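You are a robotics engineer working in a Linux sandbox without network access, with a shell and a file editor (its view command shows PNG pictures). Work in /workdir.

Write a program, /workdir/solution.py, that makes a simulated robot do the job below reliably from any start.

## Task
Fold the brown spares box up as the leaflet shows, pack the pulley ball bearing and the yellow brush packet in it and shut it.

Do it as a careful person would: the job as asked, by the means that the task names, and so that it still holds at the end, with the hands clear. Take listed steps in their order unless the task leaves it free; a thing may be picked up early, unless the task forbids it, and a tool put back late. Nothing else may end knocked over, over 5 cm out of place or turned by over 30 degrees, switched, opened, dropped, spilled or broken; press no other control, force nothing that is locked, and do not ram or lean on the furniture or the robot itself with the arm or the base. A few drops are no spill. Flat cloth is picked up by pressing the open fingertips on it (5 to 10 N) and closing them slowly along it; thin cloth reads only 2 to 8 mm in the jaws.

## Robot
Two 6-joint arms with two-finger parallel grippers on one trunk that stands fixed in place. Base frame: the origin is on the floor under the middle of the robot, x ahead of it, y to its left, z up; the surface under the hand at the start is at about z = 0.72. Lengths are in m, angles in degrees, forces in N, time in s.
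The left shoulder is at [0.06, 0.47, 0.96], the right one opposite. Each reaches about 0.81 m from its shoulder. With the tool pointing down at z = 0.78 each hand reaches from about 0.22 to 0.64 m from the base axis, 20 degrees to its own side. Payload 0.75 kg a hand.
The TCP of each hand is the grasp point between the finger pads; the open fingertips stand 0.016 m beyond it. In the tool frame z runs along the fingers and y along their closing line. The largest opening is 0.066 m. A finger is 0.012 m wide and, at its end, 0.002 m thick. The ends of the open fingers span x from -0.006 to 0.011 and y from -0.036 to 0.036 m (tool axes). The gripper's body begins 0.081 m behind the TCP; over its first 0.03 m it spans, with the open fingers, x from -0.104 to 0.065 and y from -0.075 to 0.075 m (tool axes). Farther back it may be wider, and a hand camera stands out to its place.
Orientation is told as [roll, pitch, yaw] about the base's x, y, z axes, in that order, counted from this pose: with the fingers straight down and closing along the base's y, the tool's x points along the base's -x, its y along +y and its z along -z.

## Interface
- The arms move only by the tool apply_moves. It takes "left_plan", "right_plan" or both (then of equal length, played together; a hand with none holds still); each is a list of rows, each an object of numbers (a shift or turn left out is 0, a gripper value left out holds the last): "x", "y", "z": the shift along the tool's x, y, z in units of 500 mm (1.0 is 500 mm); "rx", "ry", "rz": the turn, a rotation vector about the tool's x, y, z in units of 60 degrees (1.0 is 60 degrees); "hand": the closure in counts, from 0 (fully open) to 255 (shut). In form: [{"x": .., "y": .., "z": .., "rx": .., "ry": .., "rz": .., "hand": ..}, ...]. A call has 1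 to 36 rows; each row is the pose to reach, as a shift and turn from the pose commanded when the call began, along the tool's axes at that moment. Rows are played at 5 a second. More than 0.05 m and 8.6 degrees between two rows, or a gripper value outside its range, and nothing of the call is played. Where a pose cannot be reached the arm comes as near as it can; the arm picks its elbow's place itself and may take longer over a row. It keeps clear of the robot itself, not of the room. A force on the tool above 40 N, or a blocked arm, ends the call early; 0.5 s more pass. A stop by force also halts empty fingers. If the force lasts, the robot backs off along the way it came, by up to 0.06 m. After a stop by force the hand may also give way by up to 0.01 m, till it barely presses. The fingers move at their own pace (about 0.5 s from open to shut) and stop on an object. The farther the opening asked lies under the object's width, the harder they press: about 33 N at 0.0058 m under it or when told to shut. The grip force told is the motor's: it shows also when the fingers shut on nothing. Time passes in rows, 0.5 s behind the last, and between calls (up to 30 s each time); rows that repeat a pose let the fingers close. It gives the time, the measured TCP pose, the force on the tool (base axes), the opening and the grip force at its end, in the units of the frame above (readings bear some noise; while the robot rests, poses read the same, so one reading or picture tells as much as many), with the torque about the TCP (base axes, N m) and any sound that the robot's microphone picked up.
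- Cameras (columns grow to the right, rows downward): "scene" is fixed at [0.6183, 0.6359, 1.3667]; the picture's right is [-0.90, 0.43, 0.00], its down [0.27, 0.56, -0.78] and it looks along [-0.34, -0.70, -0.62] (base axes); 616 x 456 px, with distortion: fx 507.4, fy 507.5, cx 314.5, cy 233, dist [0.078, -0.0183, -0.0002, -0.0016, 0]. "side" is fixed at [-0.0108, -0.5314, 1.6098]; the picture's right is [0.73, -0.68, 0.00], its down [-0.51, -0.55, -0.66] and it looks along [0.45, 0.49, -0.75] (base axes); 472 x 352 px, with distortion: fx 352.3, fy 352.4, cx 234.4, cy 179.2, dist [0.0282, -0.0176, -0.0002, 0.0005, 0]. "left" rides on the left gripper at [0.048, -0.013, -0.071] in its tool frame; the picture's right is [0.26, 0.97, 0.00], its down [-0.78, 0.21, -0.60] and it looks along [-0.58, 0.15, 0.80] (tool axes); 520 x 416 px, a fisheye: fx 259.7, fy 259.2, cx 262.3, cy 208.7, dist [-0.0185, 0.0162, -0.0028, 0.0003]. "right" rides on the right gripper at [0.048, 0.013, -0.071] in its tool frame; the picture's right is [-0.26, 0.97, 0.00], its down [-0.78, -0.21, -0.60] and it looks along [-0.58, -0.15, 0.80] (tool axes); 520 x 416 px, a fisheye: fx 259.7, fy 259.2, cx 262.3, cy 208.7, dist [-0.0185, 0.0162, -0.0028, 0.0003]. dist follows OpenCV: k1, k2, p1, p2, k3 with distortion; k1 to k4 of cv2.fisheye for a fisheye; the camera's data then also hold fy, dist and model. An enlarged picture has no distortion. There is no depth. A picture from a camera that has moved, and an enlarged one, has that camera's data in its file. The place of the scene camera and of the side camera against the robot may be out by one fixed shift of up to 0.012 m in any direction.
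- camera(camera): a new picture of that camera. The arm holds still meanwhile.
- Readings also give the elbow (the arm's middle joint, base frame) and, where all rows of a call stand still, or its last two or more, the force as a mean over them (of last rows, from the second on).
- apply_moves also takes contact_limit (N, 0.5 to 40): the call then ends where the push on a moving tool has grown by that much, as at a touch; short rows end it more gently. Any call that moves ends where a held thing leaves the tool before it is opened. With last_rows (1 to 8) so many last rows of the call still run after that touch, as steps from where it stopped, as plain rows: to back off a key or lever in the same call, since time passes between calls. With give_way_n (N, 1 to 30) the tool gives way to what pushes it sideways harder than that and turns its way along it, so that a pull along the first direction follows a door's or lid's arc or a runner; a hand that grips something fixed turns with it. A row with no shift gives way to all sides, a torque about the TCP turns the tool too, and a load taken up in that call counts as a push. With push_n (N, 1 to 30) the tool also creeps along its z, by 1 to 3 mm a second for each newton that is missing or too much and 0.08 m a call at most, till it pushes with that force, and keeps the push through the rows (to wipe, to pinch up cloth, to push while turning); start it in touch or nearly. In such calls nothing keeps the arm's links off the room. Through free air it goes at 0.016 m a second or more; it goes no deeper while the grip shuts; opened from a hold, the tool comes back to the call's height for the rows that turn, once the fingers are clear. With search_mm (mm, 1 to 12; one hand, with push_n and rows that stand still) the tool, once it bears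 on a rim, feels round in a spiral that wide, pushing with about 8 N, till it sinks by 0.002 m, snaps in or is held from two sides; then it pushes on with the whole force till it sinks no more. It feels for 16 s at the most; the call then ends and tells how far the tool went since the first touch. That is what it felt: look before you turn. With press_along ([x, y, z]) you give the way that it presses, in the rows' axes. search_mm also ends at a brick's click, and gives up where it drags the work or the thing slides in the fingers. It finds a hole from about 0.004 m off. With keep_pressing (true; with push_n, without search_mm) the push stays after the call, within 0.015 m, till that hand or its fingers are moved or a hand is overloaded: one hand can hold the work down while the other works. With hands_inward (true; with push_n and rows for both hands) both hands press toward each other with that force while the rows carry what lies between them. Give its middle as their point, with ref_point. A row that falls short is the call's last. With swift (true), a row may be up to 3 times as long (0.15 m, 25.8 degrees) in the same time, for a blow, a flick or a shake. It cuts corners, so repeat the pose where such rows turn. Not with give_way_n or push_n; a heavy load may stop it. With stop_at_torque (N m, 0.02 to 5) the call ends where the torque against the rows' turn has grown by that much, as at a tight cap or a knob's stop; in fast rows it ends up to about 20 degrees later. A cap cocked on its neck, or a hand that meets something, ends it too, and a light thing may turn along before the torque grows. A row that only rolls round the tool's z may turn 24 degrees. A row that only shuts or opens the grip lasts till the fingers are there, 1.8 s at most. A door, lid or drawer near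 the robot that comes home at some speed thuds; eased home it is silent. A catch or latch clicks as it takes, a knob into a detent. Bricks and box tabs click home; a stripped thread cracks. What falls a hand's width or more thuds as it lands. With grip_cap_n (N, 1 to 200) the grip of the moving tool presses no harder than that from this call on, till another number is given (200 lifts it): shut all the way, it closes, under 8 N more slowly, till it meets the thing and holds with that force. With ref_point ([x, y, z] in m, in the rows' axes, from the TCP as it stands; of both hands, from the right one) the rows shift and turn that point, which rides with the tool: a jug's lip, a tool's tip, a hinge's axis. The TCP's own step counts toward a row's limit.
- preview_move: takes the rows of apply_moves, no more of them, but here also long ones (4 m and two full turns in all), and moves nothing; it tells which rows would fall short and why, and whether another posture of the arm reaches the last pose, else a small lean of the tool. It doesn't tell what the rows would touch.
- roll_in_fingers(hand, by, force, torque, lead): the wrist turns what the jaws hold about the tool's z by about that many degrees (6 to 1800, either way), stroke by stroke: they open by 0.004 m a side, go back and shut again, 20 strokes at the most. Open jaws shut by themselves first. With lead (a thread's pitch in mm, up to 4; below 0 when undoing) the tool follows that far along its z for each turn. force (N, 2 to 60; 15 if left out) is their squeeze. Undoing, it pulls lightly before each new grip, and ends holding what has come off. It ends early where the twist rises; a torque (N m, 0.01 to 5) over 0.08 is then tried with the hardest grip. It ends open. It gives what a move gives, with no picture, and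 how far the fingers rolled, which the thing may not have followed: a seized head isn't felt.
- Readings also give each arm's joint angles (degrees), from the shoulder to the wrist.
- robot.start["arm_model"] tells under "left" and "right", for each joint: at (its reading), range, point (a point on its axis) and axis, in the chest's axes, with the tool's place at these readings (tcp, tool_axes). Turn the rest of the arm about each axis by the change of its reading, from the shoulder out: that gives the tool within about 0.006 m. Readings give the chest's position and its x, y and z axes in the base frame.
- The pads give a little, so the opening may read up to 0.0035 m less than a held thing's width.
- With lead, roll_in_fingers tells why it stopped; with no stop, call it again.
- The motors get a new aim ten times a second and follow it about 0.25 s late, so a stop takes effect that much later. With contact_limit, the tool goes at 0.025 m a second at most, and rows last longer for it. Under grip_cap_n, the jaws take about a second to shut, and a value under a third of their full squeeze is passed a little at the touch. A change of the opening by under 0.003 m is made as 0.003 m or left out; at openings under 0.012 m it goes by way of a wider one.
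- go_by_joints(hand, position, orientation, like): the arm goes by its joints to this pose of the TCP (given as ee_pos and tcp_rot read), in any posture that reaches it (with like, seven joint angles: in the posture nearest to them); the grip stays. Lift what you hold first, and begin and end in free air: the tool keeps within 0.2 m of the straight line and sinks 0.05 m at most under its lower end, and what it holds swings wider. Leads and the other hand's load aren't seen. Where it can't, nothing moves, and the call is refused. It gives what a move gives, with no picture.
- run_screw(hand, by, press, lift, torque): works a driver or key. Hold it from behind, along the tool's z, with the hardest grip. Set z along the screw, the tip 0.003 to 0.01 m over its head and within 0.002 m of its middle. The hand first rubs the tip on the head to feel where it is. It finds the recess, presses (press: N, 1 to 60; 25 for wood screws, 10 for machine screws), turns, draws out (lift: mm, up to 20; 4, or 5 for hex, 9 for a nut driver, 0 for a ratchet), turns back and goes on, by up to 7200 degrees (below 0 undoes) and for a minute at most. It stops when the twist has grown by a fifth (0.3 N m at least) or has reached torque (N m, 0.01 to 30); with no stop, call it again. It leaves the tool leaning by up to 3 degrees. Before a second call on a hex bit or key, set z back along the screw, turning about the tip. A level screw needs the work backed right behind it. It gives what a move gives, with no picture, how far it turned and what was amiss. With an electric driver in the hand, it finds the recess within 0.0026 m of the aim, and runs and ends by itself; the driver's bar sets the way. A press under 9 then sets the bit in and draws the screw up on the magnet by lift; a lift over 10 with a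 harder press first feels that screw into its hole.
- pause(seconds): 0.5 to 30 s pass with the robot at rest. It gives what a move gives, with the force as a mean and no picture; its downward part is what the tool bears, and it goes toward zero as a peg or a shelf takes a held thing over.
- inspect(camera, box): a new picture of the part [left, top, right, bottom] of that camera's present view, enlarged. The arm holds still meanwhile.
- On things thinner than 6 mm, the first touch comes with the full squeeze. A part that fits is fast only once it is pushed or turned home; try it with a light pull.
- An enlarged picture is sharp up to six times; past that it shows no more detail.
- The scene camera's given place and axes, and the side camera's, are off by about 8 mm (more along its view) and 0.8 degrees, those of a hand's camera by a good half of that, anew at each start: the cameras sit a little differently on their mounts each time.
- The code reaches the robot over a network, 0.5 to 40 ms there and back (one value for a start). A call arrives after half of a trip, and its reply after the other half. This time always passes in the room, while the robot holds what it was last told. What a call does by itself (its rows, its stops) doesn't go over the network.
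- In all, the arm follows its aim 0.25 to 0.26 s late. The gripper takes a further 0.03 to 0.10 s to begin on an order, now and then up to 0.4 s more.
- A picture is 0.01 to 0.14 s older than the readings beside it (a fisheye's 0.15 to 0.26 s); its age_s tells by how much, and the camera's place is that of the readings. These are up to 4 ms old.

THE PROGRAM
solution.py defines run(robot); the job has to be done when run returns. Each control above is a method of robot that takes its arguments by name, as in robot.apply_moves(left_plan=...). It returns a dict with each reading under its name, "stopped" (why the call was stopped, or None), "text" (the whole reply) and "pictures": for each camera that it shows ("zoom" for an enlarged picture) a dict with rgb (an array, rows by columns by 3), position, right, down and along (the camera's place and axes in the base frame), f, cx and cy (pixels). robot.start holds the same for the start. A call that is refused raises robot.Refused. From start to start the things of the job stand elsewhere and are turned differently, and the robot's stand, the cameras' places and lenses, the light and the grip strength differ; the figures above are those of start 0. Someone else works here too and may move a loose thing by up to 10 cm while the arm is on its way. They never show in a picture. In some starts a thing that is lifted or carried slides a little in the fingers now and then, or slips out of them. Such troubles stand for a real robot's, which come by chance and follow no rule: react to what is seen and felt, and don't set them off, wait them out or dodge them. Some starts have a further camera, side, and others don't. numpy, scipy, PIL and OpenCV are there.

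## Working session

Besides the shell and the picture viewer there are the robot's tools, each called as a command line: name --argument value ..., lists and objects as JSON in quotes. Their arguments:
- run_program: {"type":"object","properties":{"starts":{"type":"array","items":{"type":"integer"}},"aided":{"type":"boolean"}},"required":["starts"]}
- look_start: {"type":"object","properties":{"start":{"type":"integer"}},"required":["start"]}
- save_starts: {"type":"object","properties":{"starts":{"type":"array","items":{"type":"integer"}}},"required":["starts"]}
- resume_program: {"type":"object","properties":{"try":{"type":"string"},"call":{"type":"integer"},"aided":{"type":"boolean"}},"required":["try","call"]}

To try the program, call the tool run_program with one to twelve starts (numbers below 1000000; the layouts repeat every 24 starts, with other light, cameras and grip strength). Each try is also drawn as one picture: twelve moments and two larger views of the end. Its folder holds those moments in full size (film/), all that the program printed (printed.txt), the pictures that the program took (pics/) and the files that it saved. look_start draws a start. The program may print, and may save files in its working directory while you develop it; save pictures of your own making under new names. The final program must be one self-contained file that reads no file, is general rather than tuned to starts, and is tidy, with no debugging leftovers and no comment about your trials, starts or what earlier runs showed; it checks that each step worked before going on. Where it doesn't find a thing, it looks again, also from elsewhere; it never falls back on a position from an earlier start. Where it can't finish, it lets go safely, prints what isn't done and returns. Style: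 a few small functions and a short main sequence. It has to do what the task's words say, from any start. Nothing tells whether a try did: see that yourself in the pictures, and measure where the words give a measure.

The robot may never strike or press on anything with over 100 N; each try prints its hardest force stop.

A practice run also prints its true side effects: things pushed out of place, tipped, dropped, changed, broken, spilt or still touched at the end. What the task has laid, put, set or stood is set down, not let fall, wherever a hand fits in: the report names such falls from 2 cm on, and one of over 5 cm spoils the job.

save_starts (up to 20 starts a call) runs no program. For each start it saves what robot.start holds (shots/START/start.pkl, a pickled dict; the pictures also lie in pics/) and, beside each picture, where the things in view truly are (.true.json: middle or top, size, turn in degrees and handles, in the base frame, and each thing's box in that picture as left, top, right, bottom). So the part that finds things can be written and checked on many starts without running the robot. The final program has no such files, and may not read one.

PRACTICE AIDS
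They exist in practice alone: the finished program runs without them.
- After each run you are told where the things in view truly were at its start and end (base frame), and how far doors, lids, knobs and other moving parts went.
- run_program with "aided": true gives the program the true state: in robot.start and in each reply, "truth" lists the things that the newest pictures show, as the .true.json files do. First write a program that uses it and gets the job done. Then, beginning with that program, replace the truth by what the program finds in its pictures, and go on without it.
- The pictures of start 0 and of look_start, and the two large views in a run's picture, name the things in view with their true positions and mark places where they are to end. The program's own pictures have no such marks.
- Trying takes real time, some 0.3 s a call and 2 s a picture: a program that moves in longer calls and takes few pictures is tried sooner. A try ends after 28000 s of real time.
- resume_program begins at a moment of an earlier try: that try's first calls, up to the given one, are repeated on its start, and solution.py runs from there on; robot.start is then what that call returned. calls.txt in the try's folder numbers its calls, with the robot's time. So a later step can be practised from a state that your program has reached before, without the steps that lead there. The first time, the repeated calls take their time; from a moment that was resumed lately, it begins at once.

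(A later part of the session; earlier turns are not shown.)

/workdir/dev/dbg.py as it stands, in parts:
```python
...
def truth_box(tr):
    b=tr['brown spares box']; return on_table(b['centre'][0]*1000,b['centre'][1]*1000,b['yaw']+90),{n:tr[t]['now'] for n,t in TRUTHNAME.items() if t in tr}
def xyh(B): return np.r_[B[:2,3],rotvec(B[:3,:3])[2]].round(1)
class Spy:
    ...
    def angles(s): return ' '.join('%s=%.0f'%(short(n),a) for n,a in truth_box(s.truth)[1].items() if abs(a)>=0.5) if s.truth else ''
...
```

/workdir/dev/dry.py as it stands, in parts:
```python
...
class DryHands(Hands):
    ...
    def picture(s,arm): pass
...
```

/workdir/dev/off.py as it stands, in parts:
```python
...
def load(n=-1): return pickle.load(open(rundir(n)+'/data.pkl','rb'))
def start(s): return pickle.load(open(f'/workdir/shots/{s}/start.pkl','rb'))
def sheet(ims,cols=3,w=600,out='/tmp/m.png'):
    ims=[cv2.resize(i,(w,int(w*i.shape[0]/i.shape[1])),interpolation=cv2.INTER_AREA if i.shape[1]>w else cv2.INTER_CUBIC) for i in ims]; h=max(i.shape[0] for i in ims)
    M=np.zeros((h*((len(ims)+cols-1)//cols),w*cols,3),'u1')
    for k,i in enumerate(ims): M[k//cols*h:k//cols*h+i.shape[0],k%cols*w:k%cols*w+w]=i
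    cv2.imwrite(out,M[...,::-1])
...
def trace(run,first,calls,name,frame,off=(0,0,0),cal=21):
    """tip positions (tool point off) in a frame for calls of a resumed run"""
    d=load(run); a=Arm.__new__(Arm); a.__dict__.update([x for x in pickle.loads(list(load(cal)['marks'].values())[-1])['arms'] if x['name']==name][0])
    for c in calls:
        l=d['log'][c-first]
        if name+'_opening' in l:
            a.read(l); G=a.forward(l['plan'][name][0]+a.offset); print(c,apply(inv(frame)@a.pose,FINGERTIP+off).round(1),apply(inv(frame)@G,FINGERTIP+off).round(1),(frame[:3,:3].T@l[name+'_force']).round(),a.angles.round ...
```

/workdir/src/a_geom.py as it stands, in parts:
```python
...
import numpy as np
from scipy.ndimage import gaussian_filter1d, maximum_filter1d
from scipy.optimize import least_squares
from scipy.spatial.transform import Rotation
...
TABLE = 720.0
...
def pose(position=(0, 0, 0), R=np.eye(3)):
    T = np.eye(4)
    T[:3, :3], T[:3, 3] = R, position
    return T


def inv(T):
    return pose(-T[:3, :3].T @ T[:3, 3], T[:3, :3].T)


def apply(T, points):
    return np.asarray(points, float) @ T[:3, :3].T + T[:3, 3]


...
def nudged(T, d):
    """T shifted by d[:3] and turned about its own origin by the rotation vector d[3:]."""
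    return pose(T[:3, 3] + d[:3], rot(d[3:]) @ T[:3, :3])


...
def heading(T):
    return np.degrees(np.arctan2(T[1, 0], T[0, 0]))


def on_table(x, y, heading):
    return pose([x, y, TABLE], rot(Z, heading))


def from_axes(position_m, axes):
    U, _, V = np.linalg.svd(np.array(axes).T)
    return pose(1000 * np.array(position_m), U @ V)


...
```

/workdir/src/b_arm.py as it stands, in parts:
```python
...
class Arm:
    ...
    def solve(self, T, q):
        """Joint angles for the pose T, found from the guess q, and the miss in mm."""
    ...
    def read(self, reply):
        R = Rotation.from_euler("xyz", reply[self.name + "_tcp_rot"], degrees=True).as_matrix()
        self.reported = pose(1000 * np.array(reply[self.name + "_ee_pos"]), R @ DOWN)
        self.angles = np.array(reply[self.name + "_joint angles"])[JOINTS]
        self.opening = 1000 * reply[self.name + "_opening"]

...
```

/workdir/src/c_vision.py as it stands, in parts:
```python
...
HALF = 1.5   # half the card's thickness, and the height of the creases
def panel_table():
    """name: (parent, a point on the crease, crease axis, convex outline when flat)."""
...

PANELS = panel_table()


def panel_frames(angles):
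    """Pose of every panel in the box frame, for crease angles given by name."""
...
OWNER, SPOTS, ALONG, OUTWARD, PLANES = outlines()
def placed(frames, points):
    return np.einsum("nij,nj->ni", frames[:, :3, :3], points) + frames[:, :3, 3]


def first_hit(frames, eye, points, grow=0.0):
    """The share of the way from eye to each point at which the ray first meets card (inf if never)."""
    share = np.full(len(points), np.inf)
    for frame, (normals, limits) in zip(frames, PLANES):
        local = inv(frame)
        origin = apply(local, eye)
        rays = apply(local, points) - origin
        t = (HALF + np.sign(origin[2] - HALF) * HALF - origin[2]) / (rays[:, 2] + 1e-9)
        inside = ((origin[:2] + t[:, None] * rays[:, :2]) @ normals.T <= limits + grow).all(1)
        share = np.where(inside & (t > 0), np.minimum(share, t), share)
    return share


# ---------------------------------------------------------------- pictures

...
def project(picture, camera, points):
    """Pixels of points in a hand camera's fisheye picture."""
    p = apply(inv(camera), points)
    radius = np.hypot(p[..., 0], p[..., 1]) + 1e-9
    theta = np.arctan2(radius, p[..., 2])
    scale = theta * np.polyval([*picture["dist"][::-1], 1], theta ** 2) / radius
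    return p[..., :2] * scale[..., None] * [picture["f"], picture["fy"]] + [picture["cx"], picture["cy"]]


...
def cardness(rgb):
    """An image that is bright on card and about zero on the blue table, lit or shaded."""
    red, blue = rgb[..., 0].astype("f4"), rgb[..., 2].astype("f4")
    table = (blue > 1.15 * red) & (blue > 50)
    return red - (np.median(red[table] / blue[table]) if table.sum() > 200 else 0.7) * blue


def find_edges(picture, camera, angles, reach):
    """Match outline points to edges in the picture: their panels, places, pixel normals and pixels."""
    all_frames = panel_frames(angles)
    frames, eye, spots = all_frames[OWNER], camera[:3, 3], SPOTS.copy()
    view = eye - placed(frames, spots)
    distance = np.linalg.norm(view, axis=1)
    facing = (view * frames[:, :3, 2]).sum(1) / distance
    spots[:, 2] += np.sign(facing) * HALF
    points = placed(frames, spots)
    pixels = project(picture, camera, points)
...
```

View /tmp/m.png

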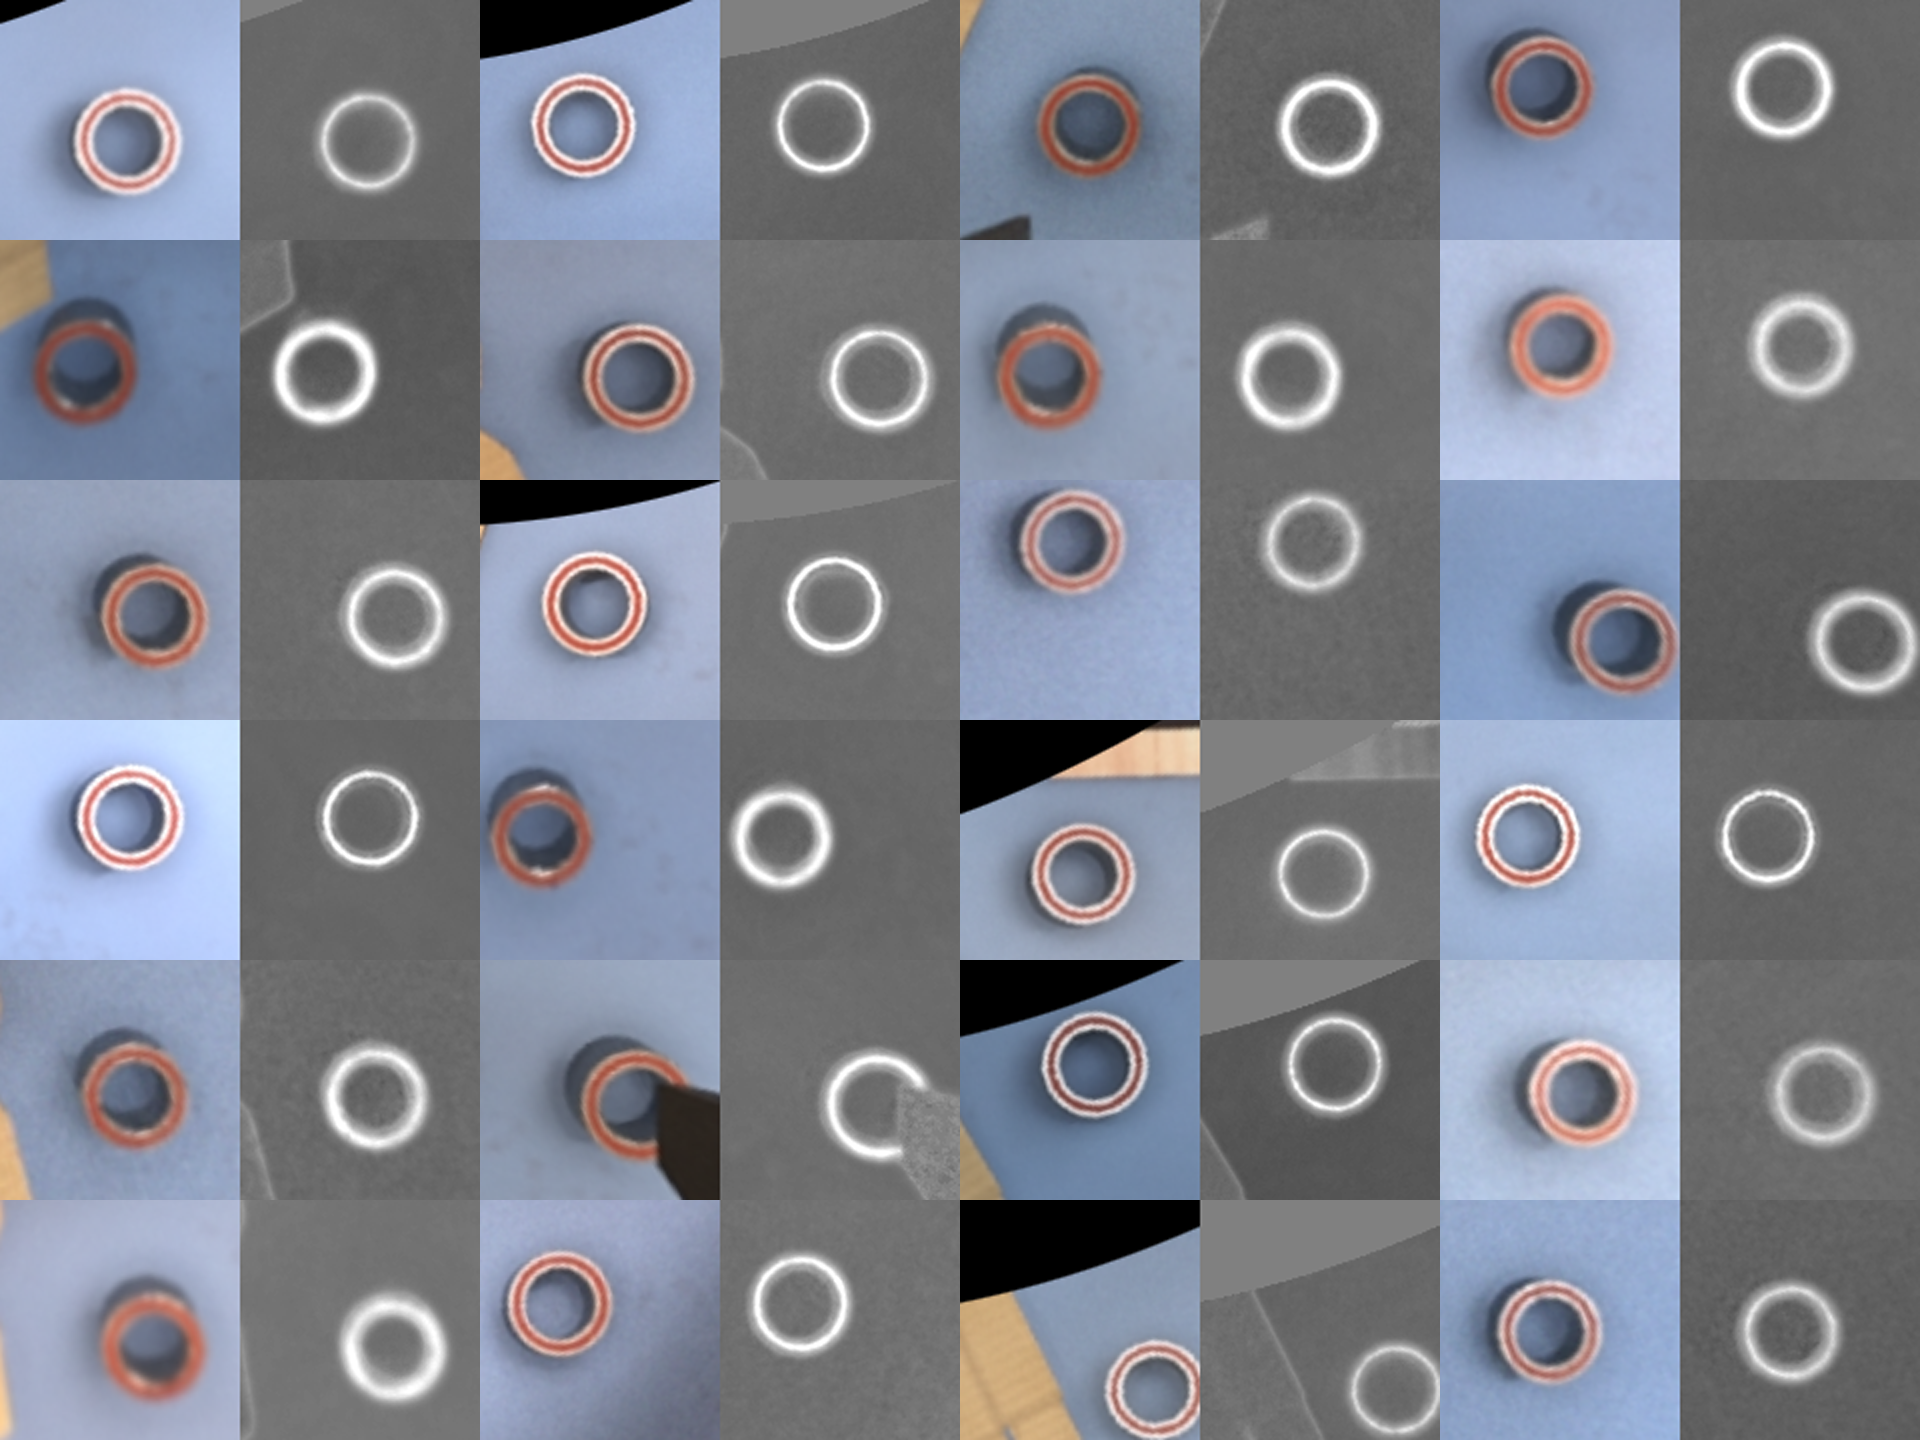

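```bash
cd /workdir && python3 - <<'E'
s=open('old/v1/c_vision.py').read()
i=s.index('# ---------------------------------------------------------------- pictures')
blank=s[:i]
blank=blank.replace('''def first_hit(''','''def blank_shape(box, angles):
    """The corners of every panel's upper face."""
    frames = box @ panel_frames(angles)
    return np.einsum("nij,nkj->nki", frames[:, :3, :3], CORNERS) + frames[:, None, :3, 3]


def first_hit(''').replace('''PANELS = panel_table()
''','''PANELS = panel_table()
CORNERS = np.array([[(u, v, HALF) for u, v in (outline + outline[-1:] * 4)[:8]] for *_, outline in PANELS.values()])
''').replace("The corners of every panel's upper face.","The corners of every panel.")
open('src/c_blank.py','w').write(blank)
E
rm src/c_vision.py; mv src/d_skills.py old/d_skills_v1.py
cat > src/d_vision.py <<'E'
# ---------------------------------------------------------------- seeing

CELL = 2.0
GRID = np.stack(np.meshgrid(np.arange(100, 900, CELL), np.arange(-600, 600, CELL), [TABLE]), -1)[:, :, 0]
TALL = 22                    # height of the bearing and of the packet
SEAL_RADIUS = 22
PACKET_CORNERS = np.array([[(x, y, z) for x, y in ((28, 19), (-28, 19), (-28, -19), (28, -19))] for z in (0, TALL)])
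PACKET_FACES = np.array([PACKET_CORNERS[1]] + [PACKET_CORNERS[[0, 0, 1, 1], [k - 1, k, k, k - 1]] for k in range(4)])


def camera_pose(picture):
    return from_axes(picture["position"], [picture["right"], picture["down"], picture["along"]])


def project(picture, camera, points):
    """Pixels of points in a hand camera's fisheye picture."""
    p = apply(inv(camera), points)
    radius = np.hypot(p[..., 0], p[..., 1]) + 1e-9
    theta = np.minimum(np.arctan2(radius, p[..., 2]), 1.5)
    scale = theta * np.polyval([*picture["dist"][::-1], 1], theta ** 2) / radius
    return p[..., :2] * scale[..., None] * [picture["f"], picture["fy"]] + [picture["cx"], picture["cy"]]


def sample(image, pixels):
    return cv2.remap(image, pixels[..., 0].astype("f4"), pixels[..., 1].astype("f4"), cv2.INTER_LINEAR)


def cells(points):
    """Column and row of points in the maps of the table."""
    return (points[..., :2] - GRID[0, 0, :2]) / CELL


def filled(polygons):
    """A map that is 1 inside convex polygons."""
    mask = np.zeros(GRID.shape[:2], "i1")
    for corners in np.rint(16 * cells(polygons)).astype("i4"):
        cv2.fillConvexPoly(mask, corners, 1, shift=4)
    return mask


def distance_to(mask):
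    """A map of the distance to a region, below zero inside it."""
    return CELL * (distance_transform_edt(mask == 0) - distance_transform_edt(mask != 0))


def read_map(values, points):
    return map_coordinates(values, cells(np.reshape(points, (-1, 3))).T[::-1], order=0, mode="nearest")


def overhead(picture, height=0):
    """The picture's red, green and blue as maps of the level at a height above the table."""
    rgb = sample(picture["rgb"], project(picture, picture["pose"], GRID + height * Z))
    return rgb.astype("f4").transpose(2, 0, 1)


def colour_maps(picture):
    """Where the picture shows the blue table, brown card, the yellow packet and white paper."""
    red, green, blue = overhead(picture)
    bluish = blue > 1.1 * red
    light = np.percentile(blue[bluish], 75) if bluish.any() else 255
    warm = (red > 1.22 * blue) & (red > 0.42 * light)
    yellow = warm & (2 * green - red - blue > 0.13 * (red + green + blue))
    return dict(table=bluish & (blue > 0.45 * light), card=warm & ~yellow, yellow=yellow,
                white=~bluish & ~warm & (green > 0.7 * light))


def table_top(maps):
    """A map of the table, with all that lies on it."""
    seen = binary_opening(np.sum([m["table"] for m in maps], 0) > 1, iterations=6)
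    regions = label(seen)[0]
    hull = cv2.convexHull(GRID[regions == np.bincount(regions[seen], minlength=1).argmax(), :2].astype("f4"))
    return filled(hull.transpose(1, 0, 2)) > 0


def silhouette(polygons, eye):
    """The part of the table that the polygons hide from the eye."""
    return filled(eye + (polygons - eye) * (eye[2] - TABLE) / np.maximum(eye[2] - polygons[..., 2:], 20))


def agreement(polygons, views):
    """The share of its colour that a shape covers, less the table seen through it; views are (eye, votes)."""
    return sum(cv2.sumElems(silhouette(polygons, eye) * votes)[0] for eye, votes in views)


def views_of(colour, pictures, top):
    """For each picture its eye and a map of votes for the colour (above zero) and for bare table (below)."""
    votes = [((p["maps"][colour] & top).astype("f4"), p["maps"]["table"]) for p in pictures]
    total = max(sum(wanted.sum() for wanted, _ in votes), 1)
    return [(p["pose"][:3, 3], (wanted - table) / total) for p, (wanted, table) in zip(pictures, votes)]


def climb(score, x, steps, finest=0.1):
    """The best score near x and where it is, found by ever smaller steps."""
    best, scale = score(x), 1.0
    while scale > finest:
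        before = best
        for step in np.r_[np.diag(steps), -np.diag(steps)] * scale:
            while (value := score(x + step)) > best:
                best, x = value, x + step
        scale /= 1 if best > before else 2
    return best, x


def search(shape, views, size, turns):
    """The agreement and the pose of a shape, looked for all over the table; shape gives polygons for a pose."""
    def score(x):
        return agreement(shape(on_table(*x)), views)

    heat = cv2.GaussianBlur(sum(np.maximum(votes, 0) for _, votes in views), (0, 0), size / 4 / CELL)
    middle = GRID.reshape(-1, 3)[heat.argmax()]
    starts = [np.r_[(middle - shape(on_table(0, 0, turn)).mean((0, 1)))[:2], turn] for turn in turns]
    steps = np.array([size / 12, size / 12, 8])
    rough = max((climb(score, x, steps, 0.4) for x in starts), key=lambda found: found[0])
    best, x = climb(score, rough[1], steps / 4)
    return best, on_table(*x)


def sight_packet(picture, top):
    """How clearly the picture shows the packet (1 is clear), and its pose."""
    def shape(T):
        return apply(T, PACKET_FACES)

    views = views_of("yellow", [picture], top)
    T = search(shape, views, 56, (0, 60, 120))[1]
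    return picture["maps"]["yellow"][silhouette(shape(T), views[0][0]) > 0].mean() / 0.8, T


def sight_bearing(picture, top):
    """How clearly the picture shows the bearing's red seal (1 is clear), and its pose."""
    red, green, blue = overhead(picture, TALL)
    redness = np.minimum(red - green, red - 2 * green + blue) / (red + green + blue + 30)
    off_ring = CELL * np.hypot(*np.mgrid[-18:19, -18:19]) - SEAL_RADIUS
    narrow, wide = (np.exp(-(off_ring / width) ** 2) for width in (2.5, 9))
    response = cv2.filter2D(redness, -1, narrow / narrow.sum() - wide / wide.sum()) * top
    near = cv2.GaussianBlur(1.0 * (response == response.max()), (3, 3), 0) > 0
    return response.max() / 0.04, on_table(*np.average(GRID[near], 0, response[near] ** 4 + 1e-12)[:2], 0)


def cardness(rgb):
    """An image that is bright on card and about zero on the blue table, lit or shaded."""
    red, blue = rgb[..., 0].astype("f4"), rgb[..., 2].astype("f4")
    table = (blue > 1.1 * red) & (blue > 50)
    return red - (np.median(red[table] / blue[table]) if table.sum() > 200 else 0.7) * blue


def find_edges(picture, camera, angles, reach):
    """Match outline points to edges in the picture: their panels, places, pixel normals and pixels."""
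    all_frames = panel_frames(angles)
    frames, eye, spots = all_frames[OWNER], camera[:3, 3], SPOTS.copy()
    view = eye - placed(frames, spots)
    distance = np.linalg.norm(view, axis=1)
    facing = (view * frames[:, :3, 2]).sum(1) / distance
    spots[:, 2] += np.sign(facing) * HALF
    points = placed(frames, spots)
    pixels = project(picture, camera, points)
    tangent = project(picture, camera, placed(frames, spots + 0.1 * ALONG)) - pixels
    normal = np.c_[-tangent[:, 1], tangent[:, 0]] / (np.linalg.norm(tangent, axis=1)[:, None] + 1e-9)
    per_mm = ((project(picture, camera, placed(frames, spots + OUTWARD)) - pixels) * normal).sum(1)
    normal *= np.sign(per_mm)[:, None]
    ok = (np.abs(facing) > 0.15) & (pixels > 6).all(1) & (pixels < np.array(picture["rgb"].shape[1::-1]) - 6).all(1)
    ok &= first_hit(all_frames, eye, points, 1) > 1 - 4 / distance
    for px in (1.5, 5):
        beyond = spots + OUTWARD * np.minimum(px / (np.abs(per_mm) + 1e-6), 15)[:, None]
        ok &= np.isinf(first_hit(all_frames, eye, placed(frames, beyond)))
    owner, spots, pixels, normal = OWNER[ok], spots[ok], pixels[ok], normal[ok]
    if not ok.any():
        return owner, spots, normal, pixels
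    s = np.arange(-reach - 8, reach + 8.1, 0.5)
    lines = pixels[:, None] + normal[:, None] * s[:, None]
    card, rgb = sample(cardness(picture["rgb"]), lines), sample(picture["rgb"].astype("f4"), lines)
    slope = -gaussian_filter1d(card, 1.6, axis=1, order=1)
    blue = (rgb[..., 2] > 1.08 * rgb[..., 0]) & (rgb[..., 2] > 35)
    inside, outside = np.roll(card, 5, 1), np.roll(card, -5, 1)
    good = (inside > 20) & (outside < 0.4 * inside) & np.roll(maximum_filter1d(blue, 9, axis=1), -9, 1)
    good &= (np.abs(s) <= reach) & (slope == maximum_filter1d(slope, 3, axis=1)) & (slope > 0.05 * inside)
    score = np.where(good, slope / np.maximum(inside, 20) / (1 + np.abs(s) / reach), 0)
    rows, best = np.arange(len(score)), np.clip(score.argmax(1), 1, len(s) - 2)
    a, b, c = (slope[rows, best + k] for k in (-1, 0, 1))
    shift = s[best] + 0.25 * (a - c) / np.minimum(a - 2 * b + c, -1e-6)
    ok = score[rows, best] > 0
    return owner[ok], spots[ok], normal[ok], (pixels + normal * shift[:, None])[ok]


def edge_misses(picture, camera, frames, edges):
    owner, spots, normal, pixels = edges
    return ((project(picture, camera, placed(frames[owner], spots)) - pixels) * normal).sum(1)


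def fit_edges(pictures, box, angles, camera_doubt=(0.6, 0.2), reaches=(8, 5, 3)):
    """Refine the box's pose and the bent creases' angles; also gives the edges that fit, per picture."""
    doubt = np.r_[4, 4, 2, np.tile(np.repeat(camera_doubt, 3), len(pictures)), np.full(len(angles), 5)]

    def state(x):
        move, nudges, turns = np.split(x * doubt, [3, 3 + 6 * len(pictures)])
        moved = nudged(box, np.r_[move[:2], 0, 0, 0, move[2]])
        cameras = [inv(moved) @ nudged(p["pose"], d) for p, d in zip(pictures, nudges.reshape(-1, 6))]
        return moved, {name: angles[name] + turn for name, turn in zip(angles, turns)}, cameras

    def misses(x):
        _, now, cameras = state(x)
        frames = panel_frames(now)
        return [edge_misses(p, camera, frames, e) for p, camera, e in zip(pictures, cameras, edges)]

    x = np.zeros(len(doubt))
    for reach in reaches:
        _, now, cameras = state(x)
        edges = [find_edges(p, camera, now, reach) for p, camera in zip(pictures, cameras)]
        for scale in reach / np.array([3, 4.5, 6]):
            miss = np.concatenate(misses(x))
            J = np.array([(np.concatenate(misses(x + 1e-3 * e)) - miss) / 1e-3 for e in np.eye(len(x))])
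            weight = 1 / (1 + (miss / scale) ** 2) ** 2 / (4 * scale ** 2 + 1)
            x = x - np.linalg.solve((J * weight) @ J.T + np.eye(len(x)), J @ (weight * miss) + x)
    return *state(x)[:2], [[part[np.abs(miss) < 1] for part in e] for e, miss in zip(edges, misses(x))]


def match_box(views, box, angles, changed=()):
    """From a guess, the agreement, pose and crease angles of the box; the changed creases may have any angle."""
    def score(x):
        now = {**angles, **dict(zip(changed, x[3:]))}
        return agreement(blank_shape(on_table(*x[:3]), now), views) - 1e-5 * np.abs(x - guess)[3:].sum()

    x = guess = np.r_[box[:2, 3], heading(box), [angles[name] for name in changed]]
    for _ in range(2):
        x = climb(score, x, np.r_[4, 4, 2, np.full(len(changed), 8)], 0.2)[1]
        for k in range(3, len(x)):
            x = max([x] + [np.r_[x[:k], angle, x[k + 1:]] for angle in range(0, 130, 8)], key=score)
    return score(x), on_table(*x[:3]), {**angles, **dict(zip(changed, x[3:]))}


def calibrate(arms, shots, box):
    """Set the joint offsets and camera mounts from (arm, picture, edges) of the flat blank.

    Gives the blank's pose and each picture's misfit in pixels."""
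    doubt = np.r_[np.tile([1, 1, 1, 2.5, 2.5, 2.5, 4, 4, 4, 0.6, 0.6, 0.6], 2), 30, 30, 10]
    flat = panel_frames({})

    def install(x):
        d = x * doubt
        for arm, part in zip(arms, (d[:12], d[12:24])):
            arm.offset, arm.mount = part[:6], nudged(np.eye(4), part[6:])
        return nudged(box, np.r_[d[24:26], 0, 0, 0, d[26]])

    def misses(x):
        into_box = inv(install(x))
        return [edge_misses(picture, into_box @ arm.eye(picture["q"]), flat, edges) for arm, picture, edges in shots]

    x = least_squares(lambda x: np.concatenate([m * 4 / np.sqrt(len(m)) for m in misses(x)] + [x]),
                      np.zeros(len(doubt)), method="lm", xtol=1e-3, ftol=1e-3).x
    misfits = [np.sqrt(np.mean(m ** 2)) for m in misses(x)]
    return install(x), misfits


E
python3 - <<'E'
p='/workdir/src/a_geom.py'; s=open(p).read()
s=s.replace("from scipy.ndimage import gaussian_filter1d, maximum_filter1d\n","from scipy.ndimage import (binary_opening, distance_transform_edt, gaussian_filter1d, label, map_coordinates,\n                           maximum_filter1d)\n")
open(p,'w').write(s)
E
cat > /tmp/a.py <<'E'
exec(open('/workdir/dev/off.py').read())
ALL=pickle.load(open('dev/all.pkl','rb'))
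ims=[]
for s in range(24):
    P=[start(s)['pictures'][c] for c in('left','right')]
    t=time.time()
    for p in P: p['pose']=camera_pose(p); p['maps']=colour_maps(p)
    t1=time.time(); top=table_top([p['maps'] for p in P]*2); t2=time.time()
    q,B=search(lambda T:blank_shape(T,{}),views_of('card',P,top),300,range(0,360,30)); t3=time.time()
    b=[sight_bearing(p,top) for p in P]; t4=time.time(); k=[sight_packet(p,top) for p in P]; t5=time.time()
    tr=ALL[s]; e=lambda T,n:(T[:2,3]-np.array(tr[n]['centre'][:2])*1000).round()
    print(s,'box %.2f'%q,(xyh(B)-xyh(truth_box(tr)[0])).round(),[('%.2f'%c,e(T,'pulley ball bearing').tolist()) for c,T in b],[('%.2f'%c,e(T,'yellow brush packet').tolist(),round((heading(T)-tr['yellow brush packet']['yaw']+90)%180-90)) for c,T in k],np.diff([t,t1,t2,t3,t4,t5]).round(2) if s<2 else '')
    for p in P:
        m=p['maps']; im=np.zeros(GRID.shape,'u1')+60*top[...,None].astype('u1')
        for n,c in(('table',(60,90,200)),('card',(200,120,50)),('yellow',(255,255,0)),('white',(255,255,255))): im[m[n]]=c
        ims.append(im.transpose(1,0,2)[::-1,::-1])
sheet(ims,6,320)
E
python3 /tmp/a.py
```

```text
0 box 0.89 [16.  4.  0.] [('1.40', [10.0, 3.0]), ('0.30', [118.0, -445.0])] [('0.89', [18.0, 2.0], 2), ('1.04', [3.0, 6.0], -2)] [0.06 0.02 0.21 0.06 0.04]
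1 box 0.80 [  9. -10.   2.] [('1.76', [2.0, -9.0]), ('1.05', [-3.0, -34.0])] [('0.00', [-323.0, -422.0], 65), ('0.00', [-323.0, -422.0], 65)] [0.04 0.01 0.26 0.08 0.03]
2 box 0.87 [6. 3. 4.] [('2.28', [3.0, 4.0]), ('1.44', [-9.0, 11.0])] [('0.00', [-382.0, -460.0], 0), ('1.01', [20.0, 11.0], 4)] 
3 box 0.71 [-25.  -8.   7.] [('2.01', [-16.0, -9.0]), ('0.37', [-15.0, 37.0])] [('0.96', [-5.0, -17.0], -1), ('0.70', [-15.0, 23.0], -1)] 
4 box 0.71 [  5. -13.  -3.] [('2.24', [6.0, -18.0]), ('0.24', [18.0, -688.0])] [('0.00', [-233.0, -569.0], -5), ('0.70', [10.0, -9.0], -1)] 
5 box 0.58 [16. 23.  0.] [('1.62', [9.0, 19.0]), ('0.85', [-30.0, 47.0])] [('0.73', [16.0, 27.0], -1), ('0.69', [-16.0, 23.0], 3)] 
6 box 0.76 [  4. -13.  -0.] [('1.83', [9.0, -15.0]), ('1.22', [-11.0, -25.0])] [('0.92', [-9.0, -12.0], -1), ('0.94', [9.0, -13.0], 3)] 
7 box 0.81 [9. 8. 7.] [('1.38', [-7.0, 0.0]), ('0.14', [53.0, -188.0])] [('0.00', [-177.0, -325.0], 50), ('0.00', [-177.0, -325.0], 50)] 
8 box 0.76 [ 6. 24. -1.] [('1.74', [8.0, 17.0]), ('0.13', [-12.0, -167.0])] [('0.00', [-323.0, -361.0], 47), ('0.00', [-323.0, -361.0], 47)] 
9 box 0.13 [-122.   -2.   27.] [('1.93', [1.0, -3.0]), ('1.25', [-7.0, 4.0])] [('0.00', [-357.0, -336.0], -28), ('0.00', [-357.0, -336.0], -28)] 
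10 box 0.69 [-10.  -3.   4.] [('1.29', [-29.0, -4.0]), ('0.25', [71.0, -463.0])] [('0.87', [4.0, 4.0], 6), ('0.85', [20.0, 13.0], 6)] 
11 box 0.73 [ 1. 30. -4.] [('1.56', [21.0, 32.0]), ('0.22', [14.0, -514.0])] [('0.81', [-10.0, 56.0], -11), ('0.91', [-4.0, 5.0], 1)] 
12 box 0.80 [-4. -6.  4.] [('1.86', [-11.0, 5.0]), ('1.10', [1.0, -21.0])] [('0.90', [9.0, 10.0], 7), ('0.94', [-1.0, -9.0], 3)] 
13 box 0.67 [-11. -18.  -4.] [('1.92', [-1.0, -29.0]), ('0.91', [29.0, 21.0])] [('0.87', [-31.0, -19.0], -2), ('0.73', [4.0, 10.0], -2)] 
14 box 0.65 [ 85. -26. 179.] [('1.34', [17.0, 2.0]), ('0.28', [129.0, -346.0])] [('0.87', [14.0, 18.0], -2), ('1.04', [-13.0, -6.0], -2)] 
15 box 0.77 [-15. -11.  -0.] [('1.71', [-2.0, -17.0]), ('0.15', [266.0, -339.0])] [('0.95', [26.0, -21.0], 2), ('0.00', [-267.0, -343.0], -74)] 
16 box 0.74 [ 8. 18. -2.] [('1.77', [9.0, 7.0]), ('0.71', [-2.0, 35.0])] [('0.00', [-242.0, -379.0], 8), ('0.00', [-242.0, -379.0], 8)] 
17 box 0.60 [-1.  4. -2.] [('1.27', [12.0, 17.0]), ('0.29', [-21.0, -569.0])] [('0.21', [-22.0, 17.0], 3), ('0.92', [-7.0, -3.0], -1)] 
18 box 0.70 [-3.  3.  4.] [('1.66', [-8.0, 7.0]), ('0.86', [-1.0, -42.0])] [('0.88', [6.0, 29.0], 5), ('0.95', [-3.0, -14.0], -4)] 
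19 box 0.77 [ 9. 14. -0.] [('1.17', [7.0, 12.0]), ('0.26', [-1.0, -464.0])] [('0.88', [15.0, 13.0], 1), ('0.98', [-15.0, 15.0], -3)] 
20 box 0.63 [13. 13. -8.] [('1.54', [15.0, 17.0]), ('0.74', [1.0, -47.0])] [('0.28', [8.0, 31.0], -3), ('0.89', [12.0, -11.0], 1)] 
21 box 0.77 [ -2. -22.   0.] [('1.84', [-9.0, -20.0]), ('0.00', [343.0, 1.0])] [('0.00', [-449.0, -364.0], -77), ('0.00', [-449.0, -364.0], -77)] 
22 box 0.61 [36. -2. 11.] [('1.08', [35.0, 37.0]), ('1.22', [11.0, -29.0])] [('0.72', [5.0, 77.0], 11), ('1.06', [39.0, -17.0], 2)] 
23 box 0.83 [12.  3.  0.] [('1.50', [6.0, -5.0]), ('1.41', [6.0, 8.0])] [('0.94', [2.0, -6.0], -3), ('0.98', [10.0, 5.0], 1)] 
```

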